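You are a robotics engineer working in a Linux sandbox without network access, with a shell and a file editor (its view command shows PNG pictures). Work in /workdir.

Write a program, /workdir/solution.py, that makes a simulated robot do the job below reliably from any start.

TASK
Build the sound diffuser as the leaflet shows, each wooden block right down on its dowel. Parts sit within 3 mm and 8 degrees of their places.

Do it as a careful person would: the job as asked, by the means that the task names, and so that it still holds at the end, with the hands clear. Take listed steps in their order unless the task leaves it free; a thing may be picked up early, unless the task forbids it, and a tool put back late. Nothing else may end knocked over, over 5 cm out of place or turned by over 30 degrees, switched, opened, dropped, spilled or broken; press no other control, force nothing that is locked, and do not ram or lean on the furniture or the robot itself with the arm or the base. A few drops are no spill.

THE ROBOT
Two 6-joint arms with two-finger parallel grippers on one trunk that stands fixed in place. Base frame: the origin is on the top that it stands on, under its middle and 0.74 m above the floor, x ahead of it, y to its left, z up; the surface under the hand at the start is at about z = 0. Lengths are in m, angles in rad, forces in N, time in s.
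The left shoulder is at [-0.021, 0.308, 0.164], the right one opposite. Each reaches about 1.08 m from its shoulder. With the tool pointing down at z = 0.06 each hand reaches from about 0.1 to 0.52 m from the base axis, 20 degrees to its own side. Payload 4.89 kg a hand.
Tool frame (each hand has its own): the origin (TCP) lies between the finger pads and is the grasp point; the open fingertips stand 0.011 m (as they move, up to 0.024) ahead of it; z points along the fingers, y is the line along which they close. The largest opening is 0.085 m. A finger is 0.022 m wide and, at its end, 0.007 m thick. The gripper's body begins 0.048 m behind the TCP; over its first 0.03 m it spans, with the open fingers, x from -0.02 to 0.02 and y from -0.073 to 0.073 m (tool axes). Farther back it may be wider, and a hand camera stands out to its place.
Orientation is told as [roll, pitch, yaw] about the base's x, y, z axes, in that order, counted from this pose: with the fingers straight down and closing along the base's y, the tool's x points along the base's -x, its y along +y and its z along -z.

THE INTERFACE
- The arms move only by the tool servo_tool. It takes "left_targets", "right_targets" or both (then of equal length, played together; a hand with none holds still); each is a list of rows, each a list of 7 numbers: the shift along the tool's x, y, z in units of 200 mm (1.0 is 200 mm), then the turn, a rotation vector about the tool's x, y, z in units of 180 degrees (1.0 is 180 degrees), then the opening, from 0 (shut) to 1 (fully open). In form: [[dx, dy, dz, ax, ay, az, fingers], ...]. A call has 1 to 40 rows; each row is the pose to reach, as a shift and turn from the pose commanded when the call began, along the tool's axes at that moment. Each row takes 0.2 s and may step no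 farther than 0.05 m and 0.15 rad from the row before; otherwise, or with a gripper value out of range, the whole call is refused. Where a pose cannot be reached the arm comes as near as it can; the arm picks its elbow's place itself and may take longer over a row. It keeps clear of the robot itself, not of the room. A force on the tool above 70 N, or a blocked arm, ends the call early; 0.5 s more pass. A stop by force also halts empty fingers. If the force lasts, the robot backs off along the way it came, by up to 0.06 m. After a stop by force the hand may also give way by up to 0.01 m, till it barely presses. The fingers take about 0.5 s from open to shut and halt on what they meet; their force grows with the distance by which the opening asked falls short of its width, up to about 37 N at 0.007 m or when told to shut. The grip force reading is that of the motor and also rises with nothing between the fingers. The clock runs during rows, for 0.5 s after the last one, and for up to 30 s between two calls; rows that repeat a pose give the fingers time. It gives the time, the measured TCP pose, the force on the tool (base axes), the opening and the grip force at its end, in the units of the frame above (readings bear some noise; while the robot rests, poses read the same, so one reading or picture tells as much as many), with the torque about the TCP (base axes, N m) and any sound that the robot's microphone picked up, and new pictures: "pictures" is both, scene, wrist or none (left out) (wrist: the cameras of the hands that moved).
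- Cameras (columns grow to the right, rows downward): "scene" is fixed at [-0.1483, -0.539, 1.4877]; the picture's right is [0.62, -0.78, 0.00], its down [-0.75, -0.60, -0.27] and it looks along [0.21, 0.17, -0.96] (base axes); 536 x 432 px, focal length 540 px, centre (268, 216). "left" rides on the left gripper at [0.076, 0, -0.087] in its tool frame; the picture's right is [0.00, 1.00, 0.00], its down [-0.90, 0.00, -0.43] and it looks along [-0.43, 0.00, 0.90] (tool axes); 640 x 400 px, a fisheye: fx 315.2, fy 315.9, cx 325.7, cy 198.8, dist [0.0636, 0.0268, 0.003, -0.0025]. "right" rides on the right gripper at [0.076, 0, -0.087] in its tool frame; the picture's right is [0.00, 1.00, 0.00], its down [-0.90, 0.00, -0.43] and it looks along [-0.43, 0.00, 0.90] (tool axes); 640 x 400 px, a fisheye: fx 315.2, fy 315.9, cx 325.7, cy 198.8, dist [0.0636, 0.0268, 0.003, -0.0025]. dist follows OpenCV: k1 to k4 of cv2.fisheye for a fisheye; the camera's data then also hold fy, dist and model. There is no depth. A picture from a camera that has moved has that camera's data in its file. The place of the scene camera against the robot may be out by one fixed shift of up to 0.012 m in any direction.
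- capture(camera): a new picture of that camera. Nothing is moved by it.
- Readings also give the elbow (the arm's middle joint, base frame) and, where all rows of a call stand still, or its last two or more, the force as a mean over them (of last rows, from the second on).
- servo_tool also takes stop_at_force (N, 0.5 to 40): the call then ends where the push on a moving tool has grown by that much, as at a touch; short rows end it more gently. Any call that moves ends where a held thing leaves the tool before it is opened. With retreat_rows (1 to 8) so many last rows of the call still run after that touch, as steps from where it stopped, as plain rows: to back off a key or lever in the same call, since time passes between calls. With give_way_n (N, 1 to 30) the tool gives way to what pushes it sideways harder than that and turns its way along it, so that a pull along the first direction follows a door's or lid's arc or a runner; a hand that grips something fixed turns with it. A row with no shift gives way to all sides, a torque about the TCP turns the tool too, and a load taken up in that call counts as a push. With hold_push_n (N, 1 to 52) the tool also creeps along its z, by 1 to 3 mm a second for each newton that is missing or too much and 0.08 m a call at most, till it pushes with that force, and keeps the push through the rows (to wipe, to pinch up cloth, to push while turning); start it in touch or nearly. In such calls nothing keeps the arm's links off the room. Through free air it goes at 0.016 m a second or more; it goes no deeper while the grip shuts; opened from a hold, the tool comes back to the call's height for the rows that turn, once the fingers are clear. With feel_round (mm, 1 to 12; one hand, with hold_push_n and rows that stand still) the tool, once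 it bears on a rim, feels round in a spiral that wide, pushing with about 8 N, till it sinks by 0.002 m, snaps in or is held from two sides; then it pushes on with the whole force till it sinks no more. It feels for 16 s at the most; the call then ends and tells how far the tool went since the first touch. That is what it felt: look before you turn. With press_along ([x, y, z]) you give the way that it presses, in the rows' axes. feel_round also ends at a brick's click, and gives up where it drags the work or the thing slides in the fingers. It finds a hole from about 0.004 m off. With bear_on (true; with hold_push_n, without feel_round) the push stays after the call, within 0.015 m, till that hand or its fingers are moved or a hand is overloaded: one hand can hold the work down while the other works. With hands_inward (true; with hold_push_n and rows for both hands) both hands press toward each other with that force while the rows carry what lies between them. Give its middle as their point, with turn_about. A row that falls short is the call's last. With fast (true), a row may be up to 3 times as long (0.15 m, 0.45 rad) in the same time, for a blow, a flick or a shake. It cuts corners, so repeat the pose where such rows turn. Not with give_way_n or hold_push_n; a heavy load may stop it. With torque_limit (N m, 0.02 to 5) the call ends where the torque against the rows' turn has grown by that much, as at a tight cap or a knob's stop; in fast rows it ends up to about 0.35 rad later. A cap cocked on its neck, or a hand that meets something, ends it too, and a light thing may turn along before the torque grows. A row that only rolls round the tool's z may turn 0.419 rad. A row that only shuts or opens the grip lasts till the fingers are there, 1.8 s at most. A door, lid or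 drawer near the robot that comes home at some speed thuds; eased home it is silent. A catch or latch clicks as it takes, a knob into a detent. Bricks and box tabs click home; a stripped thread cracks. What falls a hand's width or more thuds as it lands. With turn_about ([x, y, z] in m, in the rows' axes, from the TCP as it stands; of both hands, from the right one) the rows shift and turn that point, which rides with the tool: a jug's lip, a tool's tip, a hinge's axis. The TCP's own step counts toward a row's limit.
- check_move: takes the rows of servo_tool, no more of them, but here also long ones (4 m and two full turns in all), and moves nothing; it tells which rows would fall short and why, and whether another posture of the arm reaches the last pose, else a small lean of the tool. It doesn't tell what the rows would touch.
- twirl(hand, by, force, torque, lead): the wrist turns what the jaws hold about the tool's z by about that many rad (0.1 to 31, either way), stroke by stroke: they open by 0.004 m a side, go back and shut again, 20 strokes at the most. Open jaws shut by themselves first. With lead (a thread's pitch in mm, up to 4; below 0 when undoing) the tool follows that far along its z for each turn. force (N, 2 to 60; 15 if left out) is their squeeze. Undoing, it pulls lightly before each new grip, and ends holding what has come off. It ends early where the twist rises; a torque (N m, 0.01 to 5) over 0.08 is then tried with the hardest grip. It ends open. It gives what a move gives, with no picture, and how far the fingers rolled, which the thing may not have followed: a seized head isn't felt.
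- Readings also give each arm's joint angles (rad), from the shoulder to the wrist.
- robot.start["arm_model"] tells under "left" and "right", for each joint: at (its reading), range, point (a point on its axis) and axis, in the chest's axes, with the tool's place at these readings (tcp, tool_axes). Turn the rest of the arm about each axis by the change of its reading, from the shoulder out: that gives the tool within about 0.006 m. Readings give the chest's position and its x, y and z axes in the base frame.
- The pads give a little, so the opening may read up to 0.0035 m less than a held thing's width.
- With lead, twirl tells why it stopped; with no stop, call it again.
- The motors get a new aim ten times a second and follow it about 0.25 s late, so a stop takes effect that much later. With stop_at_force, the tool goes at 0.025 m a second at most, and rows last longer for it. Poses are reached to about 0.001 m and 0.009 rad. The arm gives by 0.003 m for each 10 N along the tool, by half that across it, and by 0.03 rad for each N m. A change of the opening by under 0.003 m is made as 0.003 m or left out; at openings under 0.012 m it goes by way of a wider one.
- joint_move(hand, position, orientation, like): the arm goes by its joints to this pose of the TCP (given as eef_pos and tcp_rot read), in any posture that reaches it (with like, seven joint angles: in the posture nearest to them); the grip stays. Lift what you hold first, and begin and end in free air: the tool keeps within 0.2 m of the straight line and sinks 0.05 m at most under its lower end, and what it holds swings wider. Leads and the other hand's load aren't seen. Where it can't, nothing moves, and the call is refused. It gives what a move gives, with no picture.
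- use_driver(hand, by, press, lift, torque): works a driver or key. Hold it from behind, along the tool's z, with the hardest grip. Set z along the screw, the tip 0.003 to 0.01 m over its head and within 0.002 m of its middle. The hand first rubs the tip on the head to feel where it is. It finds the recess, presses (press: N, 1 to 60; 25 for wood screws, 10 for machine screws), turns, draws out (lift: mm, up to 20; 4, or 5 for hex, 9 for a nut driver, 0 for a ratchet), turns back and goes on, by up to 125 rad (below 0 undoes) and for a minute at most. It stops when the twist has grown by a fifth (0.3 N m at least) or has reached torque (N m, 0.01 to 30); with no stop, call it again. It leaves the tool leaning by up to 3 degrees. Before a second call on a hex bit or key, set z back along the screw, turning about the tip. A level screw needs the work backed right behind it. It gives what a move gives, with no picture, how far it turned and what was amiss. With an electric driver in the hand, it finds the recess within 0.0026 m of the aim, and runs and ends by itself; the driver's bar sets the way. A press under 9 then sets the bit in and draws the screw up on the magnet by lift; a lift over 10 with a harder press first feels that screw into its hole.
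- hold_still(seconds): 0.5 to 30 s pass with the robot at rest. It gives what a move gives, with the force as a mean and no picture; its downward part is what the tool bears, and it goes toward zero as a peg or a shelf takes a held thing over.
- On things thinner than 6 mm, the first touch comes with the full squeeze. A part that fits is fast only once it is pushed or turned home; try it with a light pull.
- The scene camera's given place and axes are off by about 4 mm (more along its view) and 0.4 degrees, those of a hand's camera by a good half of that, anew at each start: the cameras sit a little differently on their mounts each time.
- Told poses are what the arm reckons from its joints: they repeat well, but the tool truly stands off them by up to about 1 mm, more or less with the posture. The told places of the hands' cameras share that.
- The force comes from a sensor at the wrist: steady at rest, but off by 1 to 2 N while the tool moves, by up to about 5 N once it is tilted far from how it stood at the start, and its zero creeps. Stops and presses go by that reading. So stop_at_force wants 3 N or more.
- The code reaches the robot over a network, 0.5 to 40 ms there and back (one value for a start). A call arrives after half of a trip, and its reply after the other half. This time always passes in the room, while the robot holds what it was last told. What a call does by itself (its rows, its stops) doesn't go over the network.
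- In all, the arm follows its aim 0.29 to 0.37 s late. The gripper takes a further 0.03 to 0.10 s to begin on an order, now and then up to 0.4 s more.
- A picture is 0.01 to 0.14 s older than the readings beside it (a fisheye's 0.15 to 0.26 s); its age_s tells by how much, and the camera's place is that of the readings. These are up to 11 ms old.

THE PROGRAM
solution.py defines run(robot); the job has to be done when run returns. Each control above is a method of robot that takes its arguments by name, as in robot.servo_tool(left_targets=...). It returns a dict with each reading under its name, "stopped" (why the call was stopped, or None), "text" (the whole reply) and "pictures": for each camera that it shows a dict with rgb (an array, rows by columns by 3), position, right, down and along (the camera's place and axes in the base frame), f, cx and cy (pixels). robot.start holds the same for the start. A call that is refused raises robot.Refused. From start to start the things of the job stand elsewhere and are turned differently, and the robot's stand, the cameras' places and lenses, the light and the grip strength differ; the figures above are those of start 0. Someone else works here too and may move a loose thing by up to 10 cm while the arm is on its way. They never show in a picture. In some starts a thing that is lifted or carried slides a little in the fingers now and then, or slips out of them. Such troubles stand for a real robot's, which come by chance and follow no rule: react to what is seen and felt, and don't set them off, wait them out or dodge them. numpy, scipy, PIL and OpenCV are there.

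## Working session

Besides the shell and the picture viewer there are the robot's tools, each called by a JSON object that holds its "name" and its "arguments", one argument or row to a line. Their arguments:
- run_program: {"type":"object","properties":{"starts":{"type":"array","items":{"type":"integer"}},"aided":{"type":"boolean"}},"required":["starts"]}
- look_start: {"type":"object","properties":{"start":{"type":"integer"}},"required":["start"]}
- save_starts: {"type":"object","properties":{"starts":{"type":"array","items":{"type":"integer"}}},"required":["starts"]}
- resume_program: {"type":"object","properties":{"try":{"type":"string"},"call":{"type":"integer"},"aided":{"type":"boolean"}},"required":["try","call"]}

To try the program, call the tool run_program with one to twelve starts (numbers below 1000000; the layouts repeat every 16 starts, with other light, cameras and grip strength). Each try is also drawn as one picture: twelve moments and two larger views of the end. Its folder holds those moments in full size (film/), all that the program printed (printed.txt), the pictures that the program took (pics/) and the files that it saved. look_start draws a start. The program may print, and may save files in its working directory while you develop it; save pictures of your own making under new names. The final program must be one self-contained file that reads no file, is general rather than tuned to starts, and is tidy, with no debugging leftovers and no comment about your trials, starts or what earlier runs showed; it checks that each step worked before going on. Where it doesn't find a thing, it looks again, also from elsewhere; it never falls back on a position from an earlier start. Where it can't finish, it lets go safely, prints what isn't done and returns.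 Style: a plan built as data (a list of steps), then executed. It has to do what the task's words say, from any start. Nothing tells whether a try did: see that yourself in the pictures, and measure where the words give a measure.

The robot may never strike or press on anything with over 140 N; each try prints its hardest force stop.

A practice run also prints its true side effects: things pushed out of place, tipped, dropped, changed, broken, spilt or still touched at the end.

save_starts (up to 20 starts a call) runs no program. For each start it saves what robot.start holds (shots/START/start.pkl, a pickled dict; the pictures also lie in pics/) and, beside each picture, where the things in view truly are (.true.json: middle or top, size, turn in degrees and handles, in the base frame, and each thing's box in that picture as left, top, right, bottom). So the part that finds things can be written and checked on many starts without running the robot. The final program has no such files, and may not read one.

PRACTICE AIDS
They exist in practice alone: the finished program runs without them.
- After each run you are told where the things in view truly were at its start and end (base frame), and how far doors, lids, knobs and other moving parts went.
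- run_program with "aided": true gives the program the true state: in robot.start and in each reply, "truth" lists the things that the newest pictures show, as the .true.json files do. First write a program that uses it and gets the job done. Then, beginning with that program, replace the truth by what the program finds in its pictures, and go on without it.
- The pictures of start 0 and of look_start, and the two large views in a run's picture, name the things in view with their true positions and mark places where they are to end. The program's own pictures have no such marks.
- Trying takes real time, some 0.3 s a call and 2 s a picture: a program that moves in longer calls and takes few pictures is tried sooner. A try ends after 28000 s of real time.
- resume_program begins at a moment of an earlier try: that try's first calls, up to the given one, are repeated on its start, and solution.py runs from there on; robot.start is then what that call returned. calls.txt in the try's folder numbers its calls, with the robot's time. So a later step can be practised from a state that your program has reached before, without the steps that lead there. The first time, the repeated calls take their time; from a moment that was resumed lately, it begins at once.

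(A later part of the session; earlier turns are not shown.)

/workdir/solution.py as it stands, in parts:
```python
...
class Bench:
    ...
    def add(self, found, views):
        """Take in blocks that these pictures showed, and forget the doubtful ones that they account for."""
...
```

```bash
cd /workdir; sed -n 1492,1975p solution.py
```

```text
# ------------------------------------------------------------------ the job

GRIP_OPENING = 0.030
TOUCH = 7.0  # newtons
BENCH_DEPTH = 0.56


class Builder:
    """Carries out the steps of the plan. A step raises Trouble if it cannot be seen to have worked."""

    def __init__(self, robot):
        self.arms = [Arm(robot, side) for side in ("right", "left")]
        self.bench = Bench()
        self.planner = Planner(self.arms, self.bench)

    # moving

    def rest(self, arm):
        if not arm.resting:
            self.fly(arm, self.planner.route(arm, self.planner.rest_joints(arm)))
            arm.resting = True

    def travel(self, arm, tcp, opening=None):
        """Go through the air to this pose, once the other arm has made room."""
        self.rest(self.planner.other(arm))
        way = self.planner.route(arm, arm.joints_for(tcp))
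        arm.resting = arm.resting and not way
        self.fly(arm, way, opening)

    def fly(self, arm, way, opening=None):
        if not way:
            raise Trouble(f"the {arm.side} arm has no clear way")
        stop = arm.follow(way, opening)
        if not stop and arm.miss(way[-1]) > 0.004:
            arm.aim = arm.tcp
            stop = arm.follow(straight(arm.aim, way[-1]))
        self.check_grip(arm)
        if stop not in (None, SHORT) or arm.miss(way[-1]) > 0.01:
            arm.aim, places = arm.tcp, np.array(way + way[-1:] * 2)[:, :3, 3]
            self.planner.snags[arm].append(places[np.argmin(length(places - arm.tcp[:3, 3])) + 2])
            raise Trouble(f"the {arm.side} arm was held up on its way")

    def check_grip(self, arm):
        if arm.load and not arm.holding:
            raise Trouble(f"the {arm.load.wood} block slipped from the fingers")

    def lower(self, arm, tcp, height, slant=0.0):
        """Come down toward the pose, to this height over it, or till the tool touches. Tell whether it touched.

        A height below the pose asks for a touch, and the way is taken more slowly.
        """
        arm.perch = hover(tcp, slant)
        way = (arm.perch - tcp) / (arm.perch - tcp)[2, 3]
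        start, end = tcp + way * (arm.aim[2, 3] - tcp[2, 3]), tcp + way * height
        stop = arm.follow(straight(arm.aim, start) + straight(start, end, 0.003 if height < 0 else 0.04), stop_at_force=TOUCH)
        self.check_grip(arm)
        if stop == SHORT and arm.tcp[2, 3] > tcp[2, 3] + 0.004:
            self.give_up(arm, tcp)
        return bool(stop) or arm.tcp[2, 3] > end[2, 3] + 0.003

    def give_up(self, arm, tcp):
        self.planner.refused.append((arm.side, tcp))
        raise Trouble(f"a pose is out of the {arm.side} arm's reach")

    def rise(self, arm):
        if arm.perch is not None:
            perch, arm.perch = arm.perch, None
            self.fly(arm, straight(arm.aim, perch))

    # looking

    def look(self, arm):
        """Take a picture; it also tells how a held block sits."""
        picture = arm.picture()
        self.check_grip(arm)
        rods = arm.links()[:LINKS] + self.planner.other(arm).links() + TRUNK
        blinds = moved(arm.tcp, hand_boxes(arm.width)) + [rod_box(*rod) for rod in rods]
        view = View(picture, arm.mount, blinds, self.bench.things())
        if arm.load:
            self.follow_load(arm, view)
            view.blinds += moved(arm.tcp, [arm.load.solid])
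        return view

    def look_at(self, target, distance, earlier=(), arms=None, sight=-UP):
        """A picture of the target from a new side, or None if no hand can get there."""
        arms = arms or [arm for arm in self.arms if arm.load] or self.arms
        for arm, tcp in self.planner.viewpoints(target, distance, earlier, arms, sight)[:6]:
            try:
                self.travel(arm, tcp)
                return self.look(arm)
            except Trouble:
                if arm.load and not arm.holding:
                    raise
        return None

    def search(self, around, spread, distance, sight=-UP):
        """Yield pictures and their targets round a place, always of the spots that were seen least."""
        spots = level_grid((BENCH_DEPTH / 2, around[1]), 0.9, 0.03, 0.04).reshape(-1, 3)
        spots = spots[(spots[:, 0] > 0) & (spots[:, 0] < BENCH_DEPTH)]
        worth = np.exp(-length(spots[:, :2] - around) / spread)
        nearby = np.exp(-(length(spots[:, None] - spots) / 0.12) ** 2)
        views = []
        for _ in range(14):
            n = np.argmax(nearby @ worth / np.sqrt(nearby.sum(axis=1)))
            worth *= 1 - 0.6 * nearby[n]
            view = self.look_at(spots[n], distance, views, sight=sight)
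            if view:
                yield view, spots[n]
                views.append(view)
                worth[view.sees(spots, self.bench.things()) & (length(spots - view.eye) < 1.3 * distance)] *= 0.25

    def take_in(self, view, centre, radius):
        """Bring what is known of the blocks round this place in line with the picture."""
        bench = self.bench
        near = [block for block in bench.blocks if length(block.pose[:2, 3] - centre[:2]) < radius]
        for block in near:
            seen = judge_block(view, block.wood, block.pose, bench.known(block), 0.005, colour_weight=0.4)
            if not block.doubtful and seen.distance < max(block.distance, 0.3):
                block.doubtful = seen.merit < 0.45
                if not block.doubtful:
                    block.pose, block.distance = seen.pose, seen.distance
            if not block.doubtful and seen.merit > 0.45:
                block.note_ends(view, bench.known(block))
        found = find_standing(view, centre, radius, bench.known(), [block for block in near if block.doubtful])
        bench.extent += [block.pose[:2, 3] for block in found if not block.doubtful and len(bench.extent) <= len(CELLS)]
        bench.add(found, [view])

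    def follow_board(self, view):
        """Measure the board anew, if enough of it is in sight. Return its pose, or None if it is not where it lay."""
        bench = self.bench
        others = [block.solid for block in bench.blocks]
        fit = fit_board(view, bench.board, bench.built, others, (0.005, 0.005, 0, 0, 0, 0.03), (0, 0, 0.001, 0.004, 0.004, 0))
        if fit.support < 0.55 or len(fit.points) < 12:
            return None if fit.missed > 15 else bench.board
        bench.board = on_table(*fit.pose[:2, 3], yaw_of(fit.pose))
        return fit.pose

    def follow_load(self, arm, view):
        """Measure how the block sits in the fingers; it may have slid or turned in them."""
        wood, frame, near = arm.load.wood, arm.tcp @ arm.load.pose, (0.002, 0.002, 0.001, 0.003, 0.01, 0.01)
        fit = fit_block(view, wood, frame, [], near)
        for turn in (0, -0.25, 0.25, -0.5, 0.5):
            if fit.support < 0.85:
                guess = arm.tcp @ pose((0, 0, 0.012), (0, turn, 0)) @ pose((0, 0, -0.012)) @ arm.load.pose
                slid = fit_block(view, wood, guess, [], (0.008, 0.001, 0.012, 0, 0.15, 0))
                slid = fit_block(view, wood, slid.pose, [], near)
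                if slid.support > 0.65 and slid.support * len(slid.points) > 1.1 * fit.support * len(fit.points):
                    fit = slid
        if fit.support > 0.5:
            arm.load.pose = np.linalg.inv(arm.tcp) @ fit.pose

    # the steps of the survey

    def lift_hands(self):
        for arm in self.arms:
            self.fly(arm, straight(arm.aim, raised(arm.aim, max(ROOM_TOP + 0.12 - arm.aim[2, 3], 0))))

    def find_board(self):
        bench = self.bench
        around = (BENCH_MIDDLE, -0.25) if bench.board is None else bench.board[:2, 3]
        for view, _ in self.search(around, 0.25, 0.42):
            board = find_board(view, bench.built)
            if board is not None:
                bench.board = board
                bench.extent.append(board[:2, 3])
                return
        raise Trouble("the board was not found")

    def calibrate(self, arm):
        """Learn how the hand's camera sits, from pictures of the board from several sides."""
        bench, views, fits = self.bench, [], []
        for _ in range(9):
            view = self.look_at(raised(bench.board, DOWEL_TOP)[:3, 3], 0.27, views, [arm])
            if not view:
                break
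            fit = fit_board(view, bench.board, bench.built, [], (0.015, 0.015, 0.008, 0, 0, 0.04))
            if fit.support < 0.55:
                self.find_board()
                continue
            views, fits = views[-3:] + [view], fits[-3:] + [fit]
            if len(views) == 4:
                board = on_table(*fits[0].pose[:2, 3], yaw_of(fits[0].pose))
                mount, board, _ = calibrate(views, fits, board)
                fits = [fit_board(view, board, bench.built, [], (0.002, 0.002, 0, 0, 0, 0.01)) for view in views]
                mount, board, miss = calibrate(views, fits, board)
                if miss < 0.4:
                    arm.mount, arm.calibrated, bench.board = mount, True, board
                    break

    def calibrate_cameras(self):
        """The nearer hand's camera is needed; the work can go on without the farther one's."""
        arms = sorted(self.arms, key=lambda arm: length(arm.base - self.bench.board[:3, 3]))
        for arm in arms:
            self.calibrate(arm)
        if not arms[0].calibrated:
            raise Trouble(f"the {arms[0].side} camera could not be calibrated")

    def read_leaflet(self):
        for view, _ in self.search((0.46, self.bench.board[1, 3]), 0.15, 0.33, unit(np.array([0.6, 0, -0.8]))):
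            self.bench.leaflet = find_leaflet(view, [])
            if self.bench.leaflet:
                return
        raise Trouble("the leaflet could not be read")

    def find_blocks(self, woods=tuple(HEIGHT)):
        """Look till all blocks of these woods are accounted for: from place to place, and closely at doubtful ones."""
        bench, views = self.bench, []
        lost = [block.pose for block in bench.blocks if block.doubtful]
        looks = self.search(lost[-1][:2, 3], 0.1, 0.33) if lost else self.search(bench.board[:2, 3], 0.5, 0.38)
        for turn in range(36):
            if not bench.wanted(woods):
                return
            hints = [block for block in bench.blocks if block.doubtful and block.wood in woods and block.merit > 0]
            hint = max(hints, key=lambda block: block.merit) if hints and turn % 3 and (lost or turn > 2) else None
            view, target = (self.look_at(hint.pose[:3, 3], 0.27, views), hint.pose[:3, 3]) if hint else next(looks, (None, None))
            if view:
                views.append(view)
                self.take_in(view, target, 0.33)
                if lost or turn > 12:
                    bench.add(find_fallen(views[-5:], bench.wanted(woods), bench.known()), views[-5:])
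            if hint in bench.blocks:
                hint.merit -= 0.5

    def find_hole(self, block):
        """Look at a fallen block's ends. If neither shows, it is stood up on a guess, and looked at then."""
        axis, views = block.pose[:3, 2] * np.copysign(1, block.pose[2, 2]), []
        for outward in (axis, -axis, axis, -axis):
            if block.proof < PROOF and not block.doubtful:
                end = block.pose[:3, 3] + outward * HEIGHT[block.wood] / 2
                view = self.look_at(end, 0.27, views, sight=-unit(1.2 * outward + UP))
                if view:
                    views.append(view)
                    self.take_in(view, end, 0.13)
        block.proof = max(block.proof, PROOF)

    def look_round(self, block):
        """See what else stands near a block that has rolled away from the kit, before a hand goes there."""
        bench, views = self.bench, []
        for _ in range(5):
            views += filter(None, [self.look_at(block.pose[:3, 3], 0.36, views)])
        if views:
            bench.clutter = find_clutter(views, block.pose[:2, 3], bench.known())
            bench.strays.append(block)

    def inspect(self, cells, view=None):
        """Look till these blocks are seen to sit right on their dowels, and return those that were not.

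        Any block that is twice seen askew counts as loose again, if a hand can get at it.
        """
        bench, views, waiting, askew = self.bench, [], set(cells), set()
        for _ in range(4):
            middle = bench.board @ cell_pose(np.mean(list(waiting or CELLS), axis=0), 0.06)
            view = view or self.look_at(middle[:3, 3], 0.27, views)
            if view and self.follow_board(view) is None:
                self.find_board()
            elif view:
                for cell, wood in list(bench.built.items()):
                    place = bench.board @ seat(cell, wood)
                    others = [solid for solid in bench.known() if apart(solid.pose, place) > 0.001]
                    frame = seen_on_dowel(view, wood, place, others)
                    if frame is place:
                        waiting.discard(cell)
                    elif frame is not None and cell in askew and self.planner.can_take(wood, frame, top_grasps(wood), others)[0]:
                        print(f"a {wood} block sits askew and is set anew")
                        bench.loosen(Block(wood, frame, cell=cell))
                        waiting.discard(cell)
                    elif frame is not None:
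                        askew.add(cell)
                        waiting.add(cell)
            if not waiting:
                break
            views, view = views + [view] * bool(view), None
        return waiting

    # the steps of the building

    def set_block(self, count):
        """Go on till so many blocks are on their dowels, wood by wood, making room or trying anew as need be."""
        bench = self.bench
        for _ in range(30):
            if len(bench.built) >= count:
                return
            if bench.unsettled and apart(bench.blocks[-1].pose, bench.board) < 0.35:
                self.inspect(bench.built)
            wood = first(wood for wood in HEIGHT if bench.free_cells(wood))
            self.find_blocks({wood, *(block.wood for block in bench.blocks if block.doubtful)})
            bench.settle()
            right, left = bench.span(0.03)
            for block in bench.sure():
                if not right < block.pose[1, 3] < left and block not in bench.strays:
                    self.look_round(block)
                if not block.standing:
                    self.find_hole(block)
            if all(not block.doubtful for block in bench.blocks):
                self.make(self.choose(wood))
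        raise Trouble("too many attempts")

    def choose(self, wood):
        """The next move toward setting a block of this wood. Poses that failed get another try if nothing else is left."""
        planner = self.planner
        move = planner.next_move(wood, planner.next_cell(wood))
        if not move and planner.refused:
            planner.refused.clear()
            return self.choose(wood)
        if not move:
            raise Trouble("no block can be brought to the next dowel")
        return move

    def make(self, move):
        try:
            if not self.planner.other(move.arm).resting:
                self.rest(self.planner.other(move.arm))
            elif move.dragged:
                self.drag(move)
            else:
                self.pick(move)
                self.insert(move) if move.cell else self.put_down(move)
        except Trouble as trouble:
            print(f"{trouble}; trying anew")
            self.free_hand(move)

    def look_over(self):
        self.inspect(self.bench.built)
        self.set_block(len(CELLS))

    def reach_for(self, move):
        """Bring the open fingers round the block, looking at it on the way. Return its frame."""
        arm, block, start, grasp = move.arm, move.block, move.start, move.grasp
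        slant = self.planner.slant(move, start)
        try:
            self.travel(arm, hover(start @ grasp, slant), openings(block.wood, grasp))
        except Trouble:
            self.planner.refused.append((arm.side, start @ grasp))
            raise
        for tcp in (start @ grasp, move.end @ grasp):
            if not arm.reaches(tcp):
                self.give_up(arm, tcp)
        if block.cell:
            self.bench.loosen(block)
        for height in (GRIP_DEPTH + 0.015, 0):
            before = block.pose
            self.take_in(self.look(arm), block.pose[:3, 3], 0.13)
            start = block.pose @ np.linalg.inv(before) @ start
            if any(other.doubtful for other in self.bench.blocks + [block]) or self.planner.best_frame(move, start[None]) is None:
                raise Trouble(f"the {block.wood} block cannot be taken as planned")
            if self.lower(arm, start @ grasp, height, slant):
                self.planner.refused.append((arm.side, start @ grasp))
                block.doubtful = True
                raise Trouble("the fingers met something")
        return start

    def drag(self, move):
        """Pinch the block and draw it along, just off the bench. Where it ends up is looked at afterwards."""
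        self.reach_for(move)
        arm, shift, opening = move.arm, pose(move.end[:3, 3] - move.start[:3, 3]), move.arm.opening
        move.block.pose, move.block.doubtful, start = move.end, True, arm.aim
        arm.grip(GRIP_OPENING)
        arm.follow(straight(raised(start, 0.003), raised(shift @ start, 0.003), 0.005) + [shift @ start], stop_at_force=TOUCH)
        arm.perch = hover(arm.aim, self.planner.slant(move, move.end))
        self.let_go(arm, opening)

    def pick(self, move):
        arm, block, start = move.arm, move.block, self.reach_for(move)
        arm.grip(GRIP_OPENING)
        if not arm.holding:
            block.doubtful = True
            raise Trouble(f"the fingers did not close on the {block.wood} block")
        self.bench.blocks.remove(block)
        arm.load = Block(block.wood, np.linalg.inv(arm.tcp) @ start)
        self.rise(arm)

    def insert(self, move):
        arm, bench, wood, cell = move.arm, self.bench, move.block.wood, move.cell
        for _ in range(3):
            end = self.planner.best_frame(move, quarters(bench.board @ seat(cell, wood)), True)
            if end is None:
                raise Trouble("the dowel is out of reach")
            self.travel(arm, hover(end @ move.grasp))
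            if self.slide_on(arm, cell, np.linalg.inv(bench.board) @ end):
                bench.built[cell] = wood
                self.let_go(arm, RELEASE_OPENING)
                if cell in self.inspect([cell], self.look(arm)):
                    bench.lose(bench.built.pop(cell), end)
                return
            self.rise(arm)
            neighbours = bench.neighbours(cell)
            self.inspect(neighbours)
            if neighbours != bench.neighbours(cell):
                raise Trouble(f"another block kept the {wood} block from its dowel")
        self.planner.refused.append((arm.side, end @ move.grasp))
        raise Trouble(f"the {wood} block does not go onto its dowel")

    def slide_on(self, arm, cell, place):
        """Lower the block to its place on the board, measuring both on the way. Tell whether it got right down."""
        bench = self.bench
        tops = [FLOOR + HEIGHT[bench.built[other]] for other in bench.neighbours(cell)]
        for height in (max(tops, default=DOWEL_TOP) - FLOOR + 0.008, -0.005):
            board = self.follow_board(self.look(arm))
            if board is None:
                self.rise(arm)
                self.find_board()
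                return False
            if self.lower(arm, board @ place @ np.linalg.inv(arm.load.pose), height) != (height < 0):
                return False
        for _ in range(3):
            if self.clearance(arm) > FLOOR + 0.006:
                arm.feel_round()
                self.check_grip(arm)
            if self.clearance(arm) > FLOOR + 0.006:
                self.look(arm)
        return self.clearance(arm) < FLOOR + 0.006

    def clearance(self, arm):
        """How high the held block's underside is over the bench."""
        frame = arm.tcp @ arm.load.pose
        return frame[2, 3] - abs(frame[2, :3]) @ arm.load.solid.half

    def put_down(self, move):
        arm, wood, slant = move.arm, move.block.wood, self.planner.slant(move, move.end)
        self.travel(arm, hover(move.end @ move.grasp, slant))
        for height in (0.02, -0.012):
            self.take_in(self.look(arm), move.end[:3, 3], 0.13)
            if self.planner.best_frame(move, move.end[None]) is None \
                    or self.lower(arm, move.end @ np.linalg.inv(arm.load.pose), height, slant) and self.clearance(arm) > 0.012:
                raise Trouble("the spot for the block is not free")
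        self.bench.blocks.append(Block(wood, move.end, proof=PROOF))
        self.let_go(arm, PICK_OPENING)
        self.take_in(self.look(arm), move.end[:3, 3], 0.13)

    def let_go(self, arm, opening):
        arm.load = None
        arm.grip(opening)
        self.rise(arm)

    def free_hand(self, move):
        """After trouble, bring the hand back up, empty."""
        arm = move.arm
        for _ in range(4):
            try:
                if arm.load and not arm.holding:
                    self.bench.lose(arm.load.wood, arm.tcp)
                    arm.load = None
                if not arm.load:
                    return self.let_go(arm, max(arm.opening, arm.width + 0.012 * (arm.opening < SIDE)))
                self.rise(arm)
                move = self.planner.put_away(move) or move._replace(end=move.start)
                return self.put_down(move)
            except Trouble as trouble:
                print(f"{trouble}; trying anew")
        raise Trouble("there is no room to put the block down")

    def withdraw(self):
        for arm in self.arms:
            self.rest(arm)


def building_steps(builder):
    """Wood by wood, as the leaflet orders."""
    woods = sorted(builder.bench.leaflet.pattern.values(), key=list(HEIGHT).index)
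    steps = [(f"set {wood} block {woods[:n].count(wood)}", builder.set_block, n) for n, wood in enumerate(woods, 1)]
    return steps + [("look the diffuser over", builder.look_over)]


def carry_out(plan):
    """Do the steps in their order. Tell whether all of them worked."""
    for number, (_, action, *arguments) in enumerate(plan):
        try:
            action(*arguments)
        except Trouble as trouble:
            print(f"Stopped: {trouble}. Not done: " + "; ".join(step[0] for step in plan[number:]) + ".")
            return False
    return True


def run(robot):
    builder = Builder(robot)
    survey = [("lift the hands", builder.lift_hands),
              ("find the board", builder.find_board),
              ("calibrate the hands' cameras", builder.calibrate_cameras),
              ("read the leaflet", builder.read_leaflet),
              ("find the blocks", builder.find_blocks)]
    if carry_out(survey) and carry_out(building_steps(builder)):
        print("The diffuser is built.")
    carry_out([("withdraw the hands", builder.withdraw)])
```

```bash
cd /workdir
cat > unused.py <<'E'
import ast,collections,re
src=open('solution.py').read(); t=ast.parse(src)
words=collections.Counter(re.findall(r'[A-Za-z_]\w*',src))
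names=set()
for n in ast.walk(t):
    if isinstance(n,(ast.FunctionDef,ast.ClassDef)): names.add(n.name)
    if isinstance(n,ast.Name) and isinstance(n.ctx,ast.Store): names.add(n.id)
    if isinstance(n,ast.Attribute) and isinstance(n.ctx,ast.Store): names.add(n.attr)
    if isinstance(n,ast.alias): names.add(n.name)
print('once:',[n for n in names if words[n]<2])
top={n.name for n in t.body if isinstance(n,(ast.FunctionDef,ast.ClassDef))}
for f in ast.walk(t):
    if isinstance(f,ast.FunctionDef):
        st={n.id for n in ast.walk(f) if isinstance(n,ast.Name) and isinstance(n.ctx,ast.Store)}|{a.arg for a in f.args.args}
        ld={n.id for n in ast.walk(f) if isinstance(n,ast.Name) and isinstance(n.ctx,ast.Load)}
        u=st-ld-{'_','self'}
        if u: print(f.name,'unused',u)
        if st&top: print(f.name,'shadows',st&top)
attrs_st={n.attr for n in ast.walk(t) if isinstance(n,ast.Attribute) and isinstance(n.ctx,ast.Store)}
attrs_ld={n.attr for n in ast.walk(t) if isinstance(n,ast.Attribute) and isinstance(n.ctx,ast.Load)}
print('attrs never read',attrs_st-attrs_ld)
L=[(i+1,len(l)) for i,l in enumerate(src.split('\n'))]
for lim in (120,125,130,135,140): print(lim,sum(n>lim for _,n in L))
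E
python3 unused.py; grep -nE '^.{131,}$' src/[0-9]*.py
```

```text
once: ['numpy', 'on_level', 'run']
joined_trees shadows {'grown'}
attrs never read set()
120 57
125 39
130 17
135 10
140 5
src/38_blocks.py:98:    fit = fit_outline(view, level, block_outline(solid, into(level, view.eye)), [solid], others, (reach, reach, 0, 0, 0, 30 * reach))
src/39_fallen.py:60:        room = point_gaps((core @ axes.transpose(0, 2, 1) + middles[:, None]).reshape(-1, 3), known).reshape(len(axes), -1).min(-1)
src/40_plan.py:79:                self.blocks = [new] + [block for block in self.blocks if not block.doubtful or apart(block.pose, new.pose) > SIDE / 2]
src/40_plan.py:152:    tcps = [on_table(*block.pose[:2, 3], yaw, top - HEIGHT["maple"] / 2) @ top_grasps("maple")[::2] for yaw in np.radians(range(0, 360, 15))]
src/40_plan.py:180:    return np.where((leans < MOST_LEAN) & (abs(tcps[:, 2, 1]) < 0.75), 0.3 * leans + 0.3 * leans ** 2 + 0.3 * np.maximum(tcps[:, 2, 0], 0), np.inf)
src/40_plan.py:255:            gaps = tool_gaps(poses @ np.linalg.inv(grasps[alive]), grown(load, -0.004 * (share < 0.1)), near) + 0.002 if load else 1
src/40_plan.py:278:        fringe, clutter = (tool_gaps(tcps[alive], hand, boxes) for boxes in (beside(self.bench.span(0.07), KIT_TOP), self.bench.clutter))
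src/40_plan.py:288:        return self.approaches(move.arm, move.block.wood, frames, move.grasp[None], self.bench.things(move.block), on_board, move.dragged)[:, 0]
src/40_plan.py:305:                costs = picks[best].min(axis=1)[:, None] + self.options(arm, block.wood, ends, grasps[best], obstacles, cell is not None)
src/40_plan.py:307:                          for end, cost, n in zip(ends, costs.min(axis=0), np.take(best, costs.argmin(axis=0))) if np.isfinite(cost)]
src/40_plan.py:365:        return (bearings < self.shoulder_range(arm, self.bench.fixed(built))[0] + 0.65) & (length(places - self.other(arm).base) > 0.8)
src/40_plan.py:372:            return not self.cut_off(frame[:3, 3], built) and self.can_take(block.wood, frame, top_grasps(block.wood), bench.fixed(built))[0]
src/40_plan.py:390:        grasps = grasps[np.isfinite([self.options(arm, wood, block.pose[None], grasps, obstacles, dragged=True) for arm in self.arms]).any(axis=(0, 2))]
src/40_plan.py:393:        shifts = [distance * np.array([np.cos(way), np.sin(way), 0]) for distance in (0.05, 0.08) for way in np.radians(range(0, 360, 30))]
src/40_plan.py:401:                moves.append(Move(costs.min() + self.change_cost(arm), arm, block, grasps[costs.argmin()], way[0], way[-1], dragged=True))
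src/40_plan.py:420:        return first(self.set_aside(block, lambda spot: self.can_take(wood, frame, grasps, staying + [Box(spot, block.solid.half)], not own)[0]
src/40_plan.py:468:        yaws, tilts, ranges = np.array(list(product(np.radians(np.arange(0, 360, 30)), (0.25, -0.05, 0.55, 0.85, -0.4), (1, 1.35)))).T
```

```bash
cd /workdir; cp -r src /tmp/src_pre_tidy; cat sub.py; cat > wrap.py <<'E'
import ast,glob,io,tokenize
LIM=120
def wrap(src):
    lines=src.split('\n'); toks=list(tokenize.generate_tokens(io.StringIO(src).readline))
    stack=[]; cands={}
    prev=None
    for t in toks:
        r,c=t.start
        if t.type in (tokenize.OP,tokenize.NAME,tokenize.NUMBER,tokenize.STRING) and prev is not None and prev.end[0]==r and len(lines[r-1])>LIM:
            pri=None
            if t.string=='for' and stack: pri=0
            elif t.string in('if',) and c>len(lines[r-1])-len(lines[r-1].lstrip()): pri=0.2
            elif t.string in('or','and'): pri=0.4
            elif prev.string==',' and stack: pri=0.6
            elif t.string in '+-' and t.type==tokenize.OP and prev.end[1]<c and lines[r-1][c+1]==' ': pri=0.8
            elif t.string in('&','|'): pri=0.7
            if pri is not None:
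                ind=stack[-1] if stack else len(lines[r-1])-len(lines[r-1].lstrip())+4
                first=len(lines[r-1][:c].rstrip())+(0 if stack else 2)
                if first<=LIM and ind+len(lines[r-1])-c<=LIM and c-ind>8:
                    cands.setdefault(r,[]).append((len(stack)+pri+(1.2 if not stack else 0)-0.001*c,c,ind,bool(stack)))
        if t.type==tokenize.OP and t.string in '([{': stack.append(c+1)
        if t.type==tokenize.OP and t.string in ')]}': stack.pop()
        prev=t
    for r in sorted(cands,reverse=True):
        _,c,ind,inb=min(cands[r]); l=lines[r-1]
        lines[r-1]=l[:c].rstrip()+('' if inb else ' \\')+'\n'+' '*ind+l[c:]
        print(lines[r-1]); print()
    return '\n'.join(lines)
for f in sorted(glob.glob('src/[0-9]*.py')):
    s=open(f).read(); n=wrap(s)
    assert ast.dump(ast.parse(s))==ast.dump(ast.parse(n))
    open(f,'w').write(n)
E
python3 wrap.py; grep -nE '^.{121,}$' src/[0-9]*.py; grep -n on_level *.py src/*.py | grep -v solution | head
```

```text
def sub(f,a,b,n=1):
    s=open(f).read();assert s.count(a)==n,(f,a,s.count(a));open(f,'w').write(s.replace(a,b))
def between(f,a,b,new):
    s=open(f).read();assert s.count(a)==1,(a,s.count(a));i=s.index(a);j=s.index(b,i);open(f,'w').write(s[:i]+new+s[j:])
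                self.aim = min(way, key=lambda tcp: length(np.concatenate(difference(tcp, self.tcp)) * [5, 5, 5, 1, 1,
                                                                                                        1]))

        nudged = [view.project(out_of(frame @ pose(*np.split(step, 2)), points[:, 2]))
                  for step in 1e-3 * np.diag(reach)[free]]

        return np.append(unit(plane) * np.sin(angle)[..., None], np.cos(angle)[..., None],
                         axis=-1) @ self.pose[:3, :3].T

    return fit_outline(view, board, board_outline(built, into(board, view.eye)), board_solids(built), others, reach,
                       play)

    guesses = [(wood, frame) for wood in HEIGHT
               for frame in top_candidates(view, centre, radius, wood) if frame[0, 3] > -0.1]

    fit = fit_outline(view, level, block_outline(solid, into(level, view.eye)), [solid], others,
                      (reach, reach, 0, 0, 0, 30 * reach))

            sides.append(np.mean([strength[rows + dy, columns + dx] for dx, dy in np.rint(spots).astype(int) + 32],
                                 axis=0))

            for point, top in zip(points[0, 1::count, 1::count].reshape(-1, 3), tops[1::count, 1::count].ravel())
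            if top > 0.035]

        block, *rest = sorted((judge_block(view, wood, frame, others, 0.002) for view in views),
                              key=lambda block: -block.merit)

        candidates.append(best_pose([clue for clue in clues if clue.view.frames(seeds[0])], wood, seeds[0],
                                    near + [BENCH_TOP]))

    solids = [Box(solid.pose, solid.half + (0.002 if solid.half[0] == SIDE / 2 else -0.004))
              for solid in known + [BENCH_TOP]]

        scores = sum(clue.scores(middles, axes, step // 5)
                     for clue in clues) - 200 * np.maximum(half.min() - 0.005 - room, 0)

        room = point_gaps((core @ axes.transpose(0, 2, 1) + middles[:, None]).reshape(-1, 3), known).reshape(len(axes),
                                                                                                             -1).min(-1)

            return (spots.reshape(-1, 3) * self.half @ turns.transpose(0, 2, 1)
                    + middles[:, None]).reshape(-1, *spots.shape)

        self.likeness = np.clip((rival[..., None] - face_misses(tints, wood)) / 0.1, -1,
                                (twin_depth > depth)[..., None])

        depth, twin_depth = (ray_depths(view.eye, view.rays(pixels[::2, ::2]),
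                                        boxes).repeat(2, axis=0).repeat(2, axis=1)

            vias = vias[(gaps(vias) > 0).all(axis=1)
                        & (length(arm.joints_for(arm.posture(vias)[0])[:, :5] - vias[:, :5]) < 0.01)]

                             length(tcps[:, None, :3, 3] - np.reshape(self.snags[arm], (-1, 3))).min(axis=1, initial=1)
                             - 0.06]).T

            free = tool_gaps(tcps, arm.boxes(),
                             bench.things() + bench.unknown() + bench.clutter + [bench.ceiling()]) > 0.02

        yaws, tilts, ranges = np.array(list(product(np.radians(np.arange(0, 360, 30)), (0.25, -0.05, 0.55, 0.85, -0.4),
                                                    (1, 1.35)))).T

                         and (not next_turns
                              or self.can_take(wood, move.end, next_grasps, self.bench.things(block))[0]))

        stages = [(STANDING, None)] \
            if block.standing else [(STANDING, None), (LYING, STANDING), (LYING, LYING), (ON_HEAD, LYING)]

            spots += [resting(block.wood, *point[:2], yaw, turn) for yaw in np.radians(np.arange(0, 360, 30))
                      for turn in turns]

        by_then = {cell: wood
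                   for cell, wood in self.bench.leaflet.pattern.items() if HEIGHT[wood] <= HEIGHT[block.wood]}

        return first(self.set_aside(block, lambda spot: self.can_take(wood, frame, grasps, staying
                                                                      + [Box(spot, block.solid.half)], not own)[0]

                moves.append(Move(costs.min() + self.change_cost(arm), arm, block, grasps[costs.argmin()], way[0],
                                  way[-1], dragged=True))

        shifts = [distance * np.array([np.cos(way), np.sin(way), 0]) for distance in (0.05, 0.08)
                  for way in np.radians(range(0, 360, 30))]

        grasps = grasps[np.isfinite([self.options(arm, wood, block.pose[None], grasps, obstacles, dragged=True)
                                     for arm in self.arms]).any(axis=(0, 2))]

            or self.clear_way(wood, frame, pinches(block), block) or self.clear_way(wood, frame, grasps, block,
                                                                                    self.bench.built)

            or self.drag(block, np.concatenate(quarters(np.eye(4))[:, None] @ grasps)) \
                or self.drag(block, pinches(block)) \

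            return not self.cut_off(frame[:3, 3], built) and self.can_take(block.wood, frame, top_grasps(block.wood),
                                                                           bench.fixed(built))[0]

        return (bearings < self.shoulder_range(arm, self.bench.fixed(built))[0]
                + 0.65) & (length(places - self.other(arm).base) > 0.8)

                          for end, cost, n in zip(ends, costs.min(axis=0), np.take(best, costs.argmin(axis=0)))
                          if np.isfinite(cost)]

                moves += [Move(cost + self.change_cost(arm), arm, block, grasps[n], starts[picks[n].argmin()], end,
                               cell)

                costs = picks[best].min(axis=1)[:, None] + self.options(arm, block.wood, ends, grasps[best], obstacles,
                                                                        cell is not None)

        return self.approaches(move.arm, move.block.wood, frames, move.grasp[None], self.bench.things(move.block),
                               on_board, move.dragged)[:, 0]

        costs[alive] += 25 * np.maximum(0.02 - bulk, 0) + np.clip(-30 * fringe, 0,
                                                                  1.5) + 200 * np.maximum(0.01 - clutter, 0)

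        fringe, clutter = (tool_gaps(tcps[alive], hand, boxes)
                           for boxes in (beside(self.bench.span(0.07), KIT_TOP), self.bench.clutter))

        gaps = tool_gaps(tcps[alive], hand,
                         obstacles + [BENCH_TOP] + self.bench.unknown() + self.bench.dowels() * (not on_board))

            gaps = tool_gaps(poses @ np.linalg.inv(grasps[alive]), grown(load, -0.004 * (share < 0.1)), near) + 0.002 \
                if load else 1

    return np.where((leans < MOST_LEAN) & (abs(tcps[:, 2, 1]) < 0.75),
                    0.3 * leans + 0.3 * leans ** 2 + 0.3 * np.maximum(tcps[:, 2, 0], 0), np.inf)

    tcps = [on_table(*block.pose[:2, 3], yaw, top - HEIGHT["maple"] / 2) @ top_grasps("maple")[::2]
            for yaw in np.radians(range(0, 360, 15))]

STANDING, LYING, ON_HEAD = [0], [np.pi / 2,
                                 -np.pi / 2], [np.pi]  # a block's turns about the line that the fingers close along

                self.blocks = [new] + [block for block in self.blocks
                                       if not block.doubtful or apart(block.pose, new.pose) > SIDE / 2]

        ys = self.span(0.2) + [block.pose[1, 3] + side for block in self.blocks if block in self.strays
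                               for side in (-0.16, 0.16)]

        return (moved(self.board, board_solids(self.built if built is None else built))
                if self.board is not None else []) \

                    or self.lower(arm, move.end @ np.linalg.inv(arm.load.pose), height, slant) \
                        and self.clearance(arm) > 0.012:

        arm.follow(straight(raised(start, 0.003), raised(shift @ start, 0.003), 0.005) + [shift @ start],
                   stop_at_force=TOUCH)

            if any(other.doubtful
                   for other in self.bench.blocks + [block]) or self.planner.best_frame(move, start[None]) is None:

                    elif frame is not None and cell in askew and self.planner.can_take(wood, frame, top_grasps(wood),
                                                                                       others)[0]:

            view, target = (self.look_at(hint.pose[:3, 3], 0.27, views), hint.pose[:3, 3]) \
                if hint else next(looks, (None, None))

        fit = fit_board(view, bench.board, bench.built, others, (0.005, 0.005, 0, 0, 0, 0.03),
                        (0, 0, 0.001, 0.004, 0.004, 0))

        stop = arm.follow(straight(arm.aim, start) + straight(start, end, 0.003 if height < 0 else 0.04),
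                          stop_at_force=TOUCH)

src/38_blocks.py:119:    """The place itself if the block sits right on it, its pose if it is turned or raised, or None if that does not show."""
src/40_plan.py:236:        """The posture to rest in, on the board's side of any block that stands, or is about to, in the shoulder's way."""
src/40_plan.py:492:        """Arms and poses from which to look at the target along the sight, the best first and unlike the earlier ones."""
src/50_job.py:303:        """The next move toward setting a block of this wood. Poses that failed get another try if nothing else is left."""
src/30_see.py:41:    def on_level(self, pixels, z):
```

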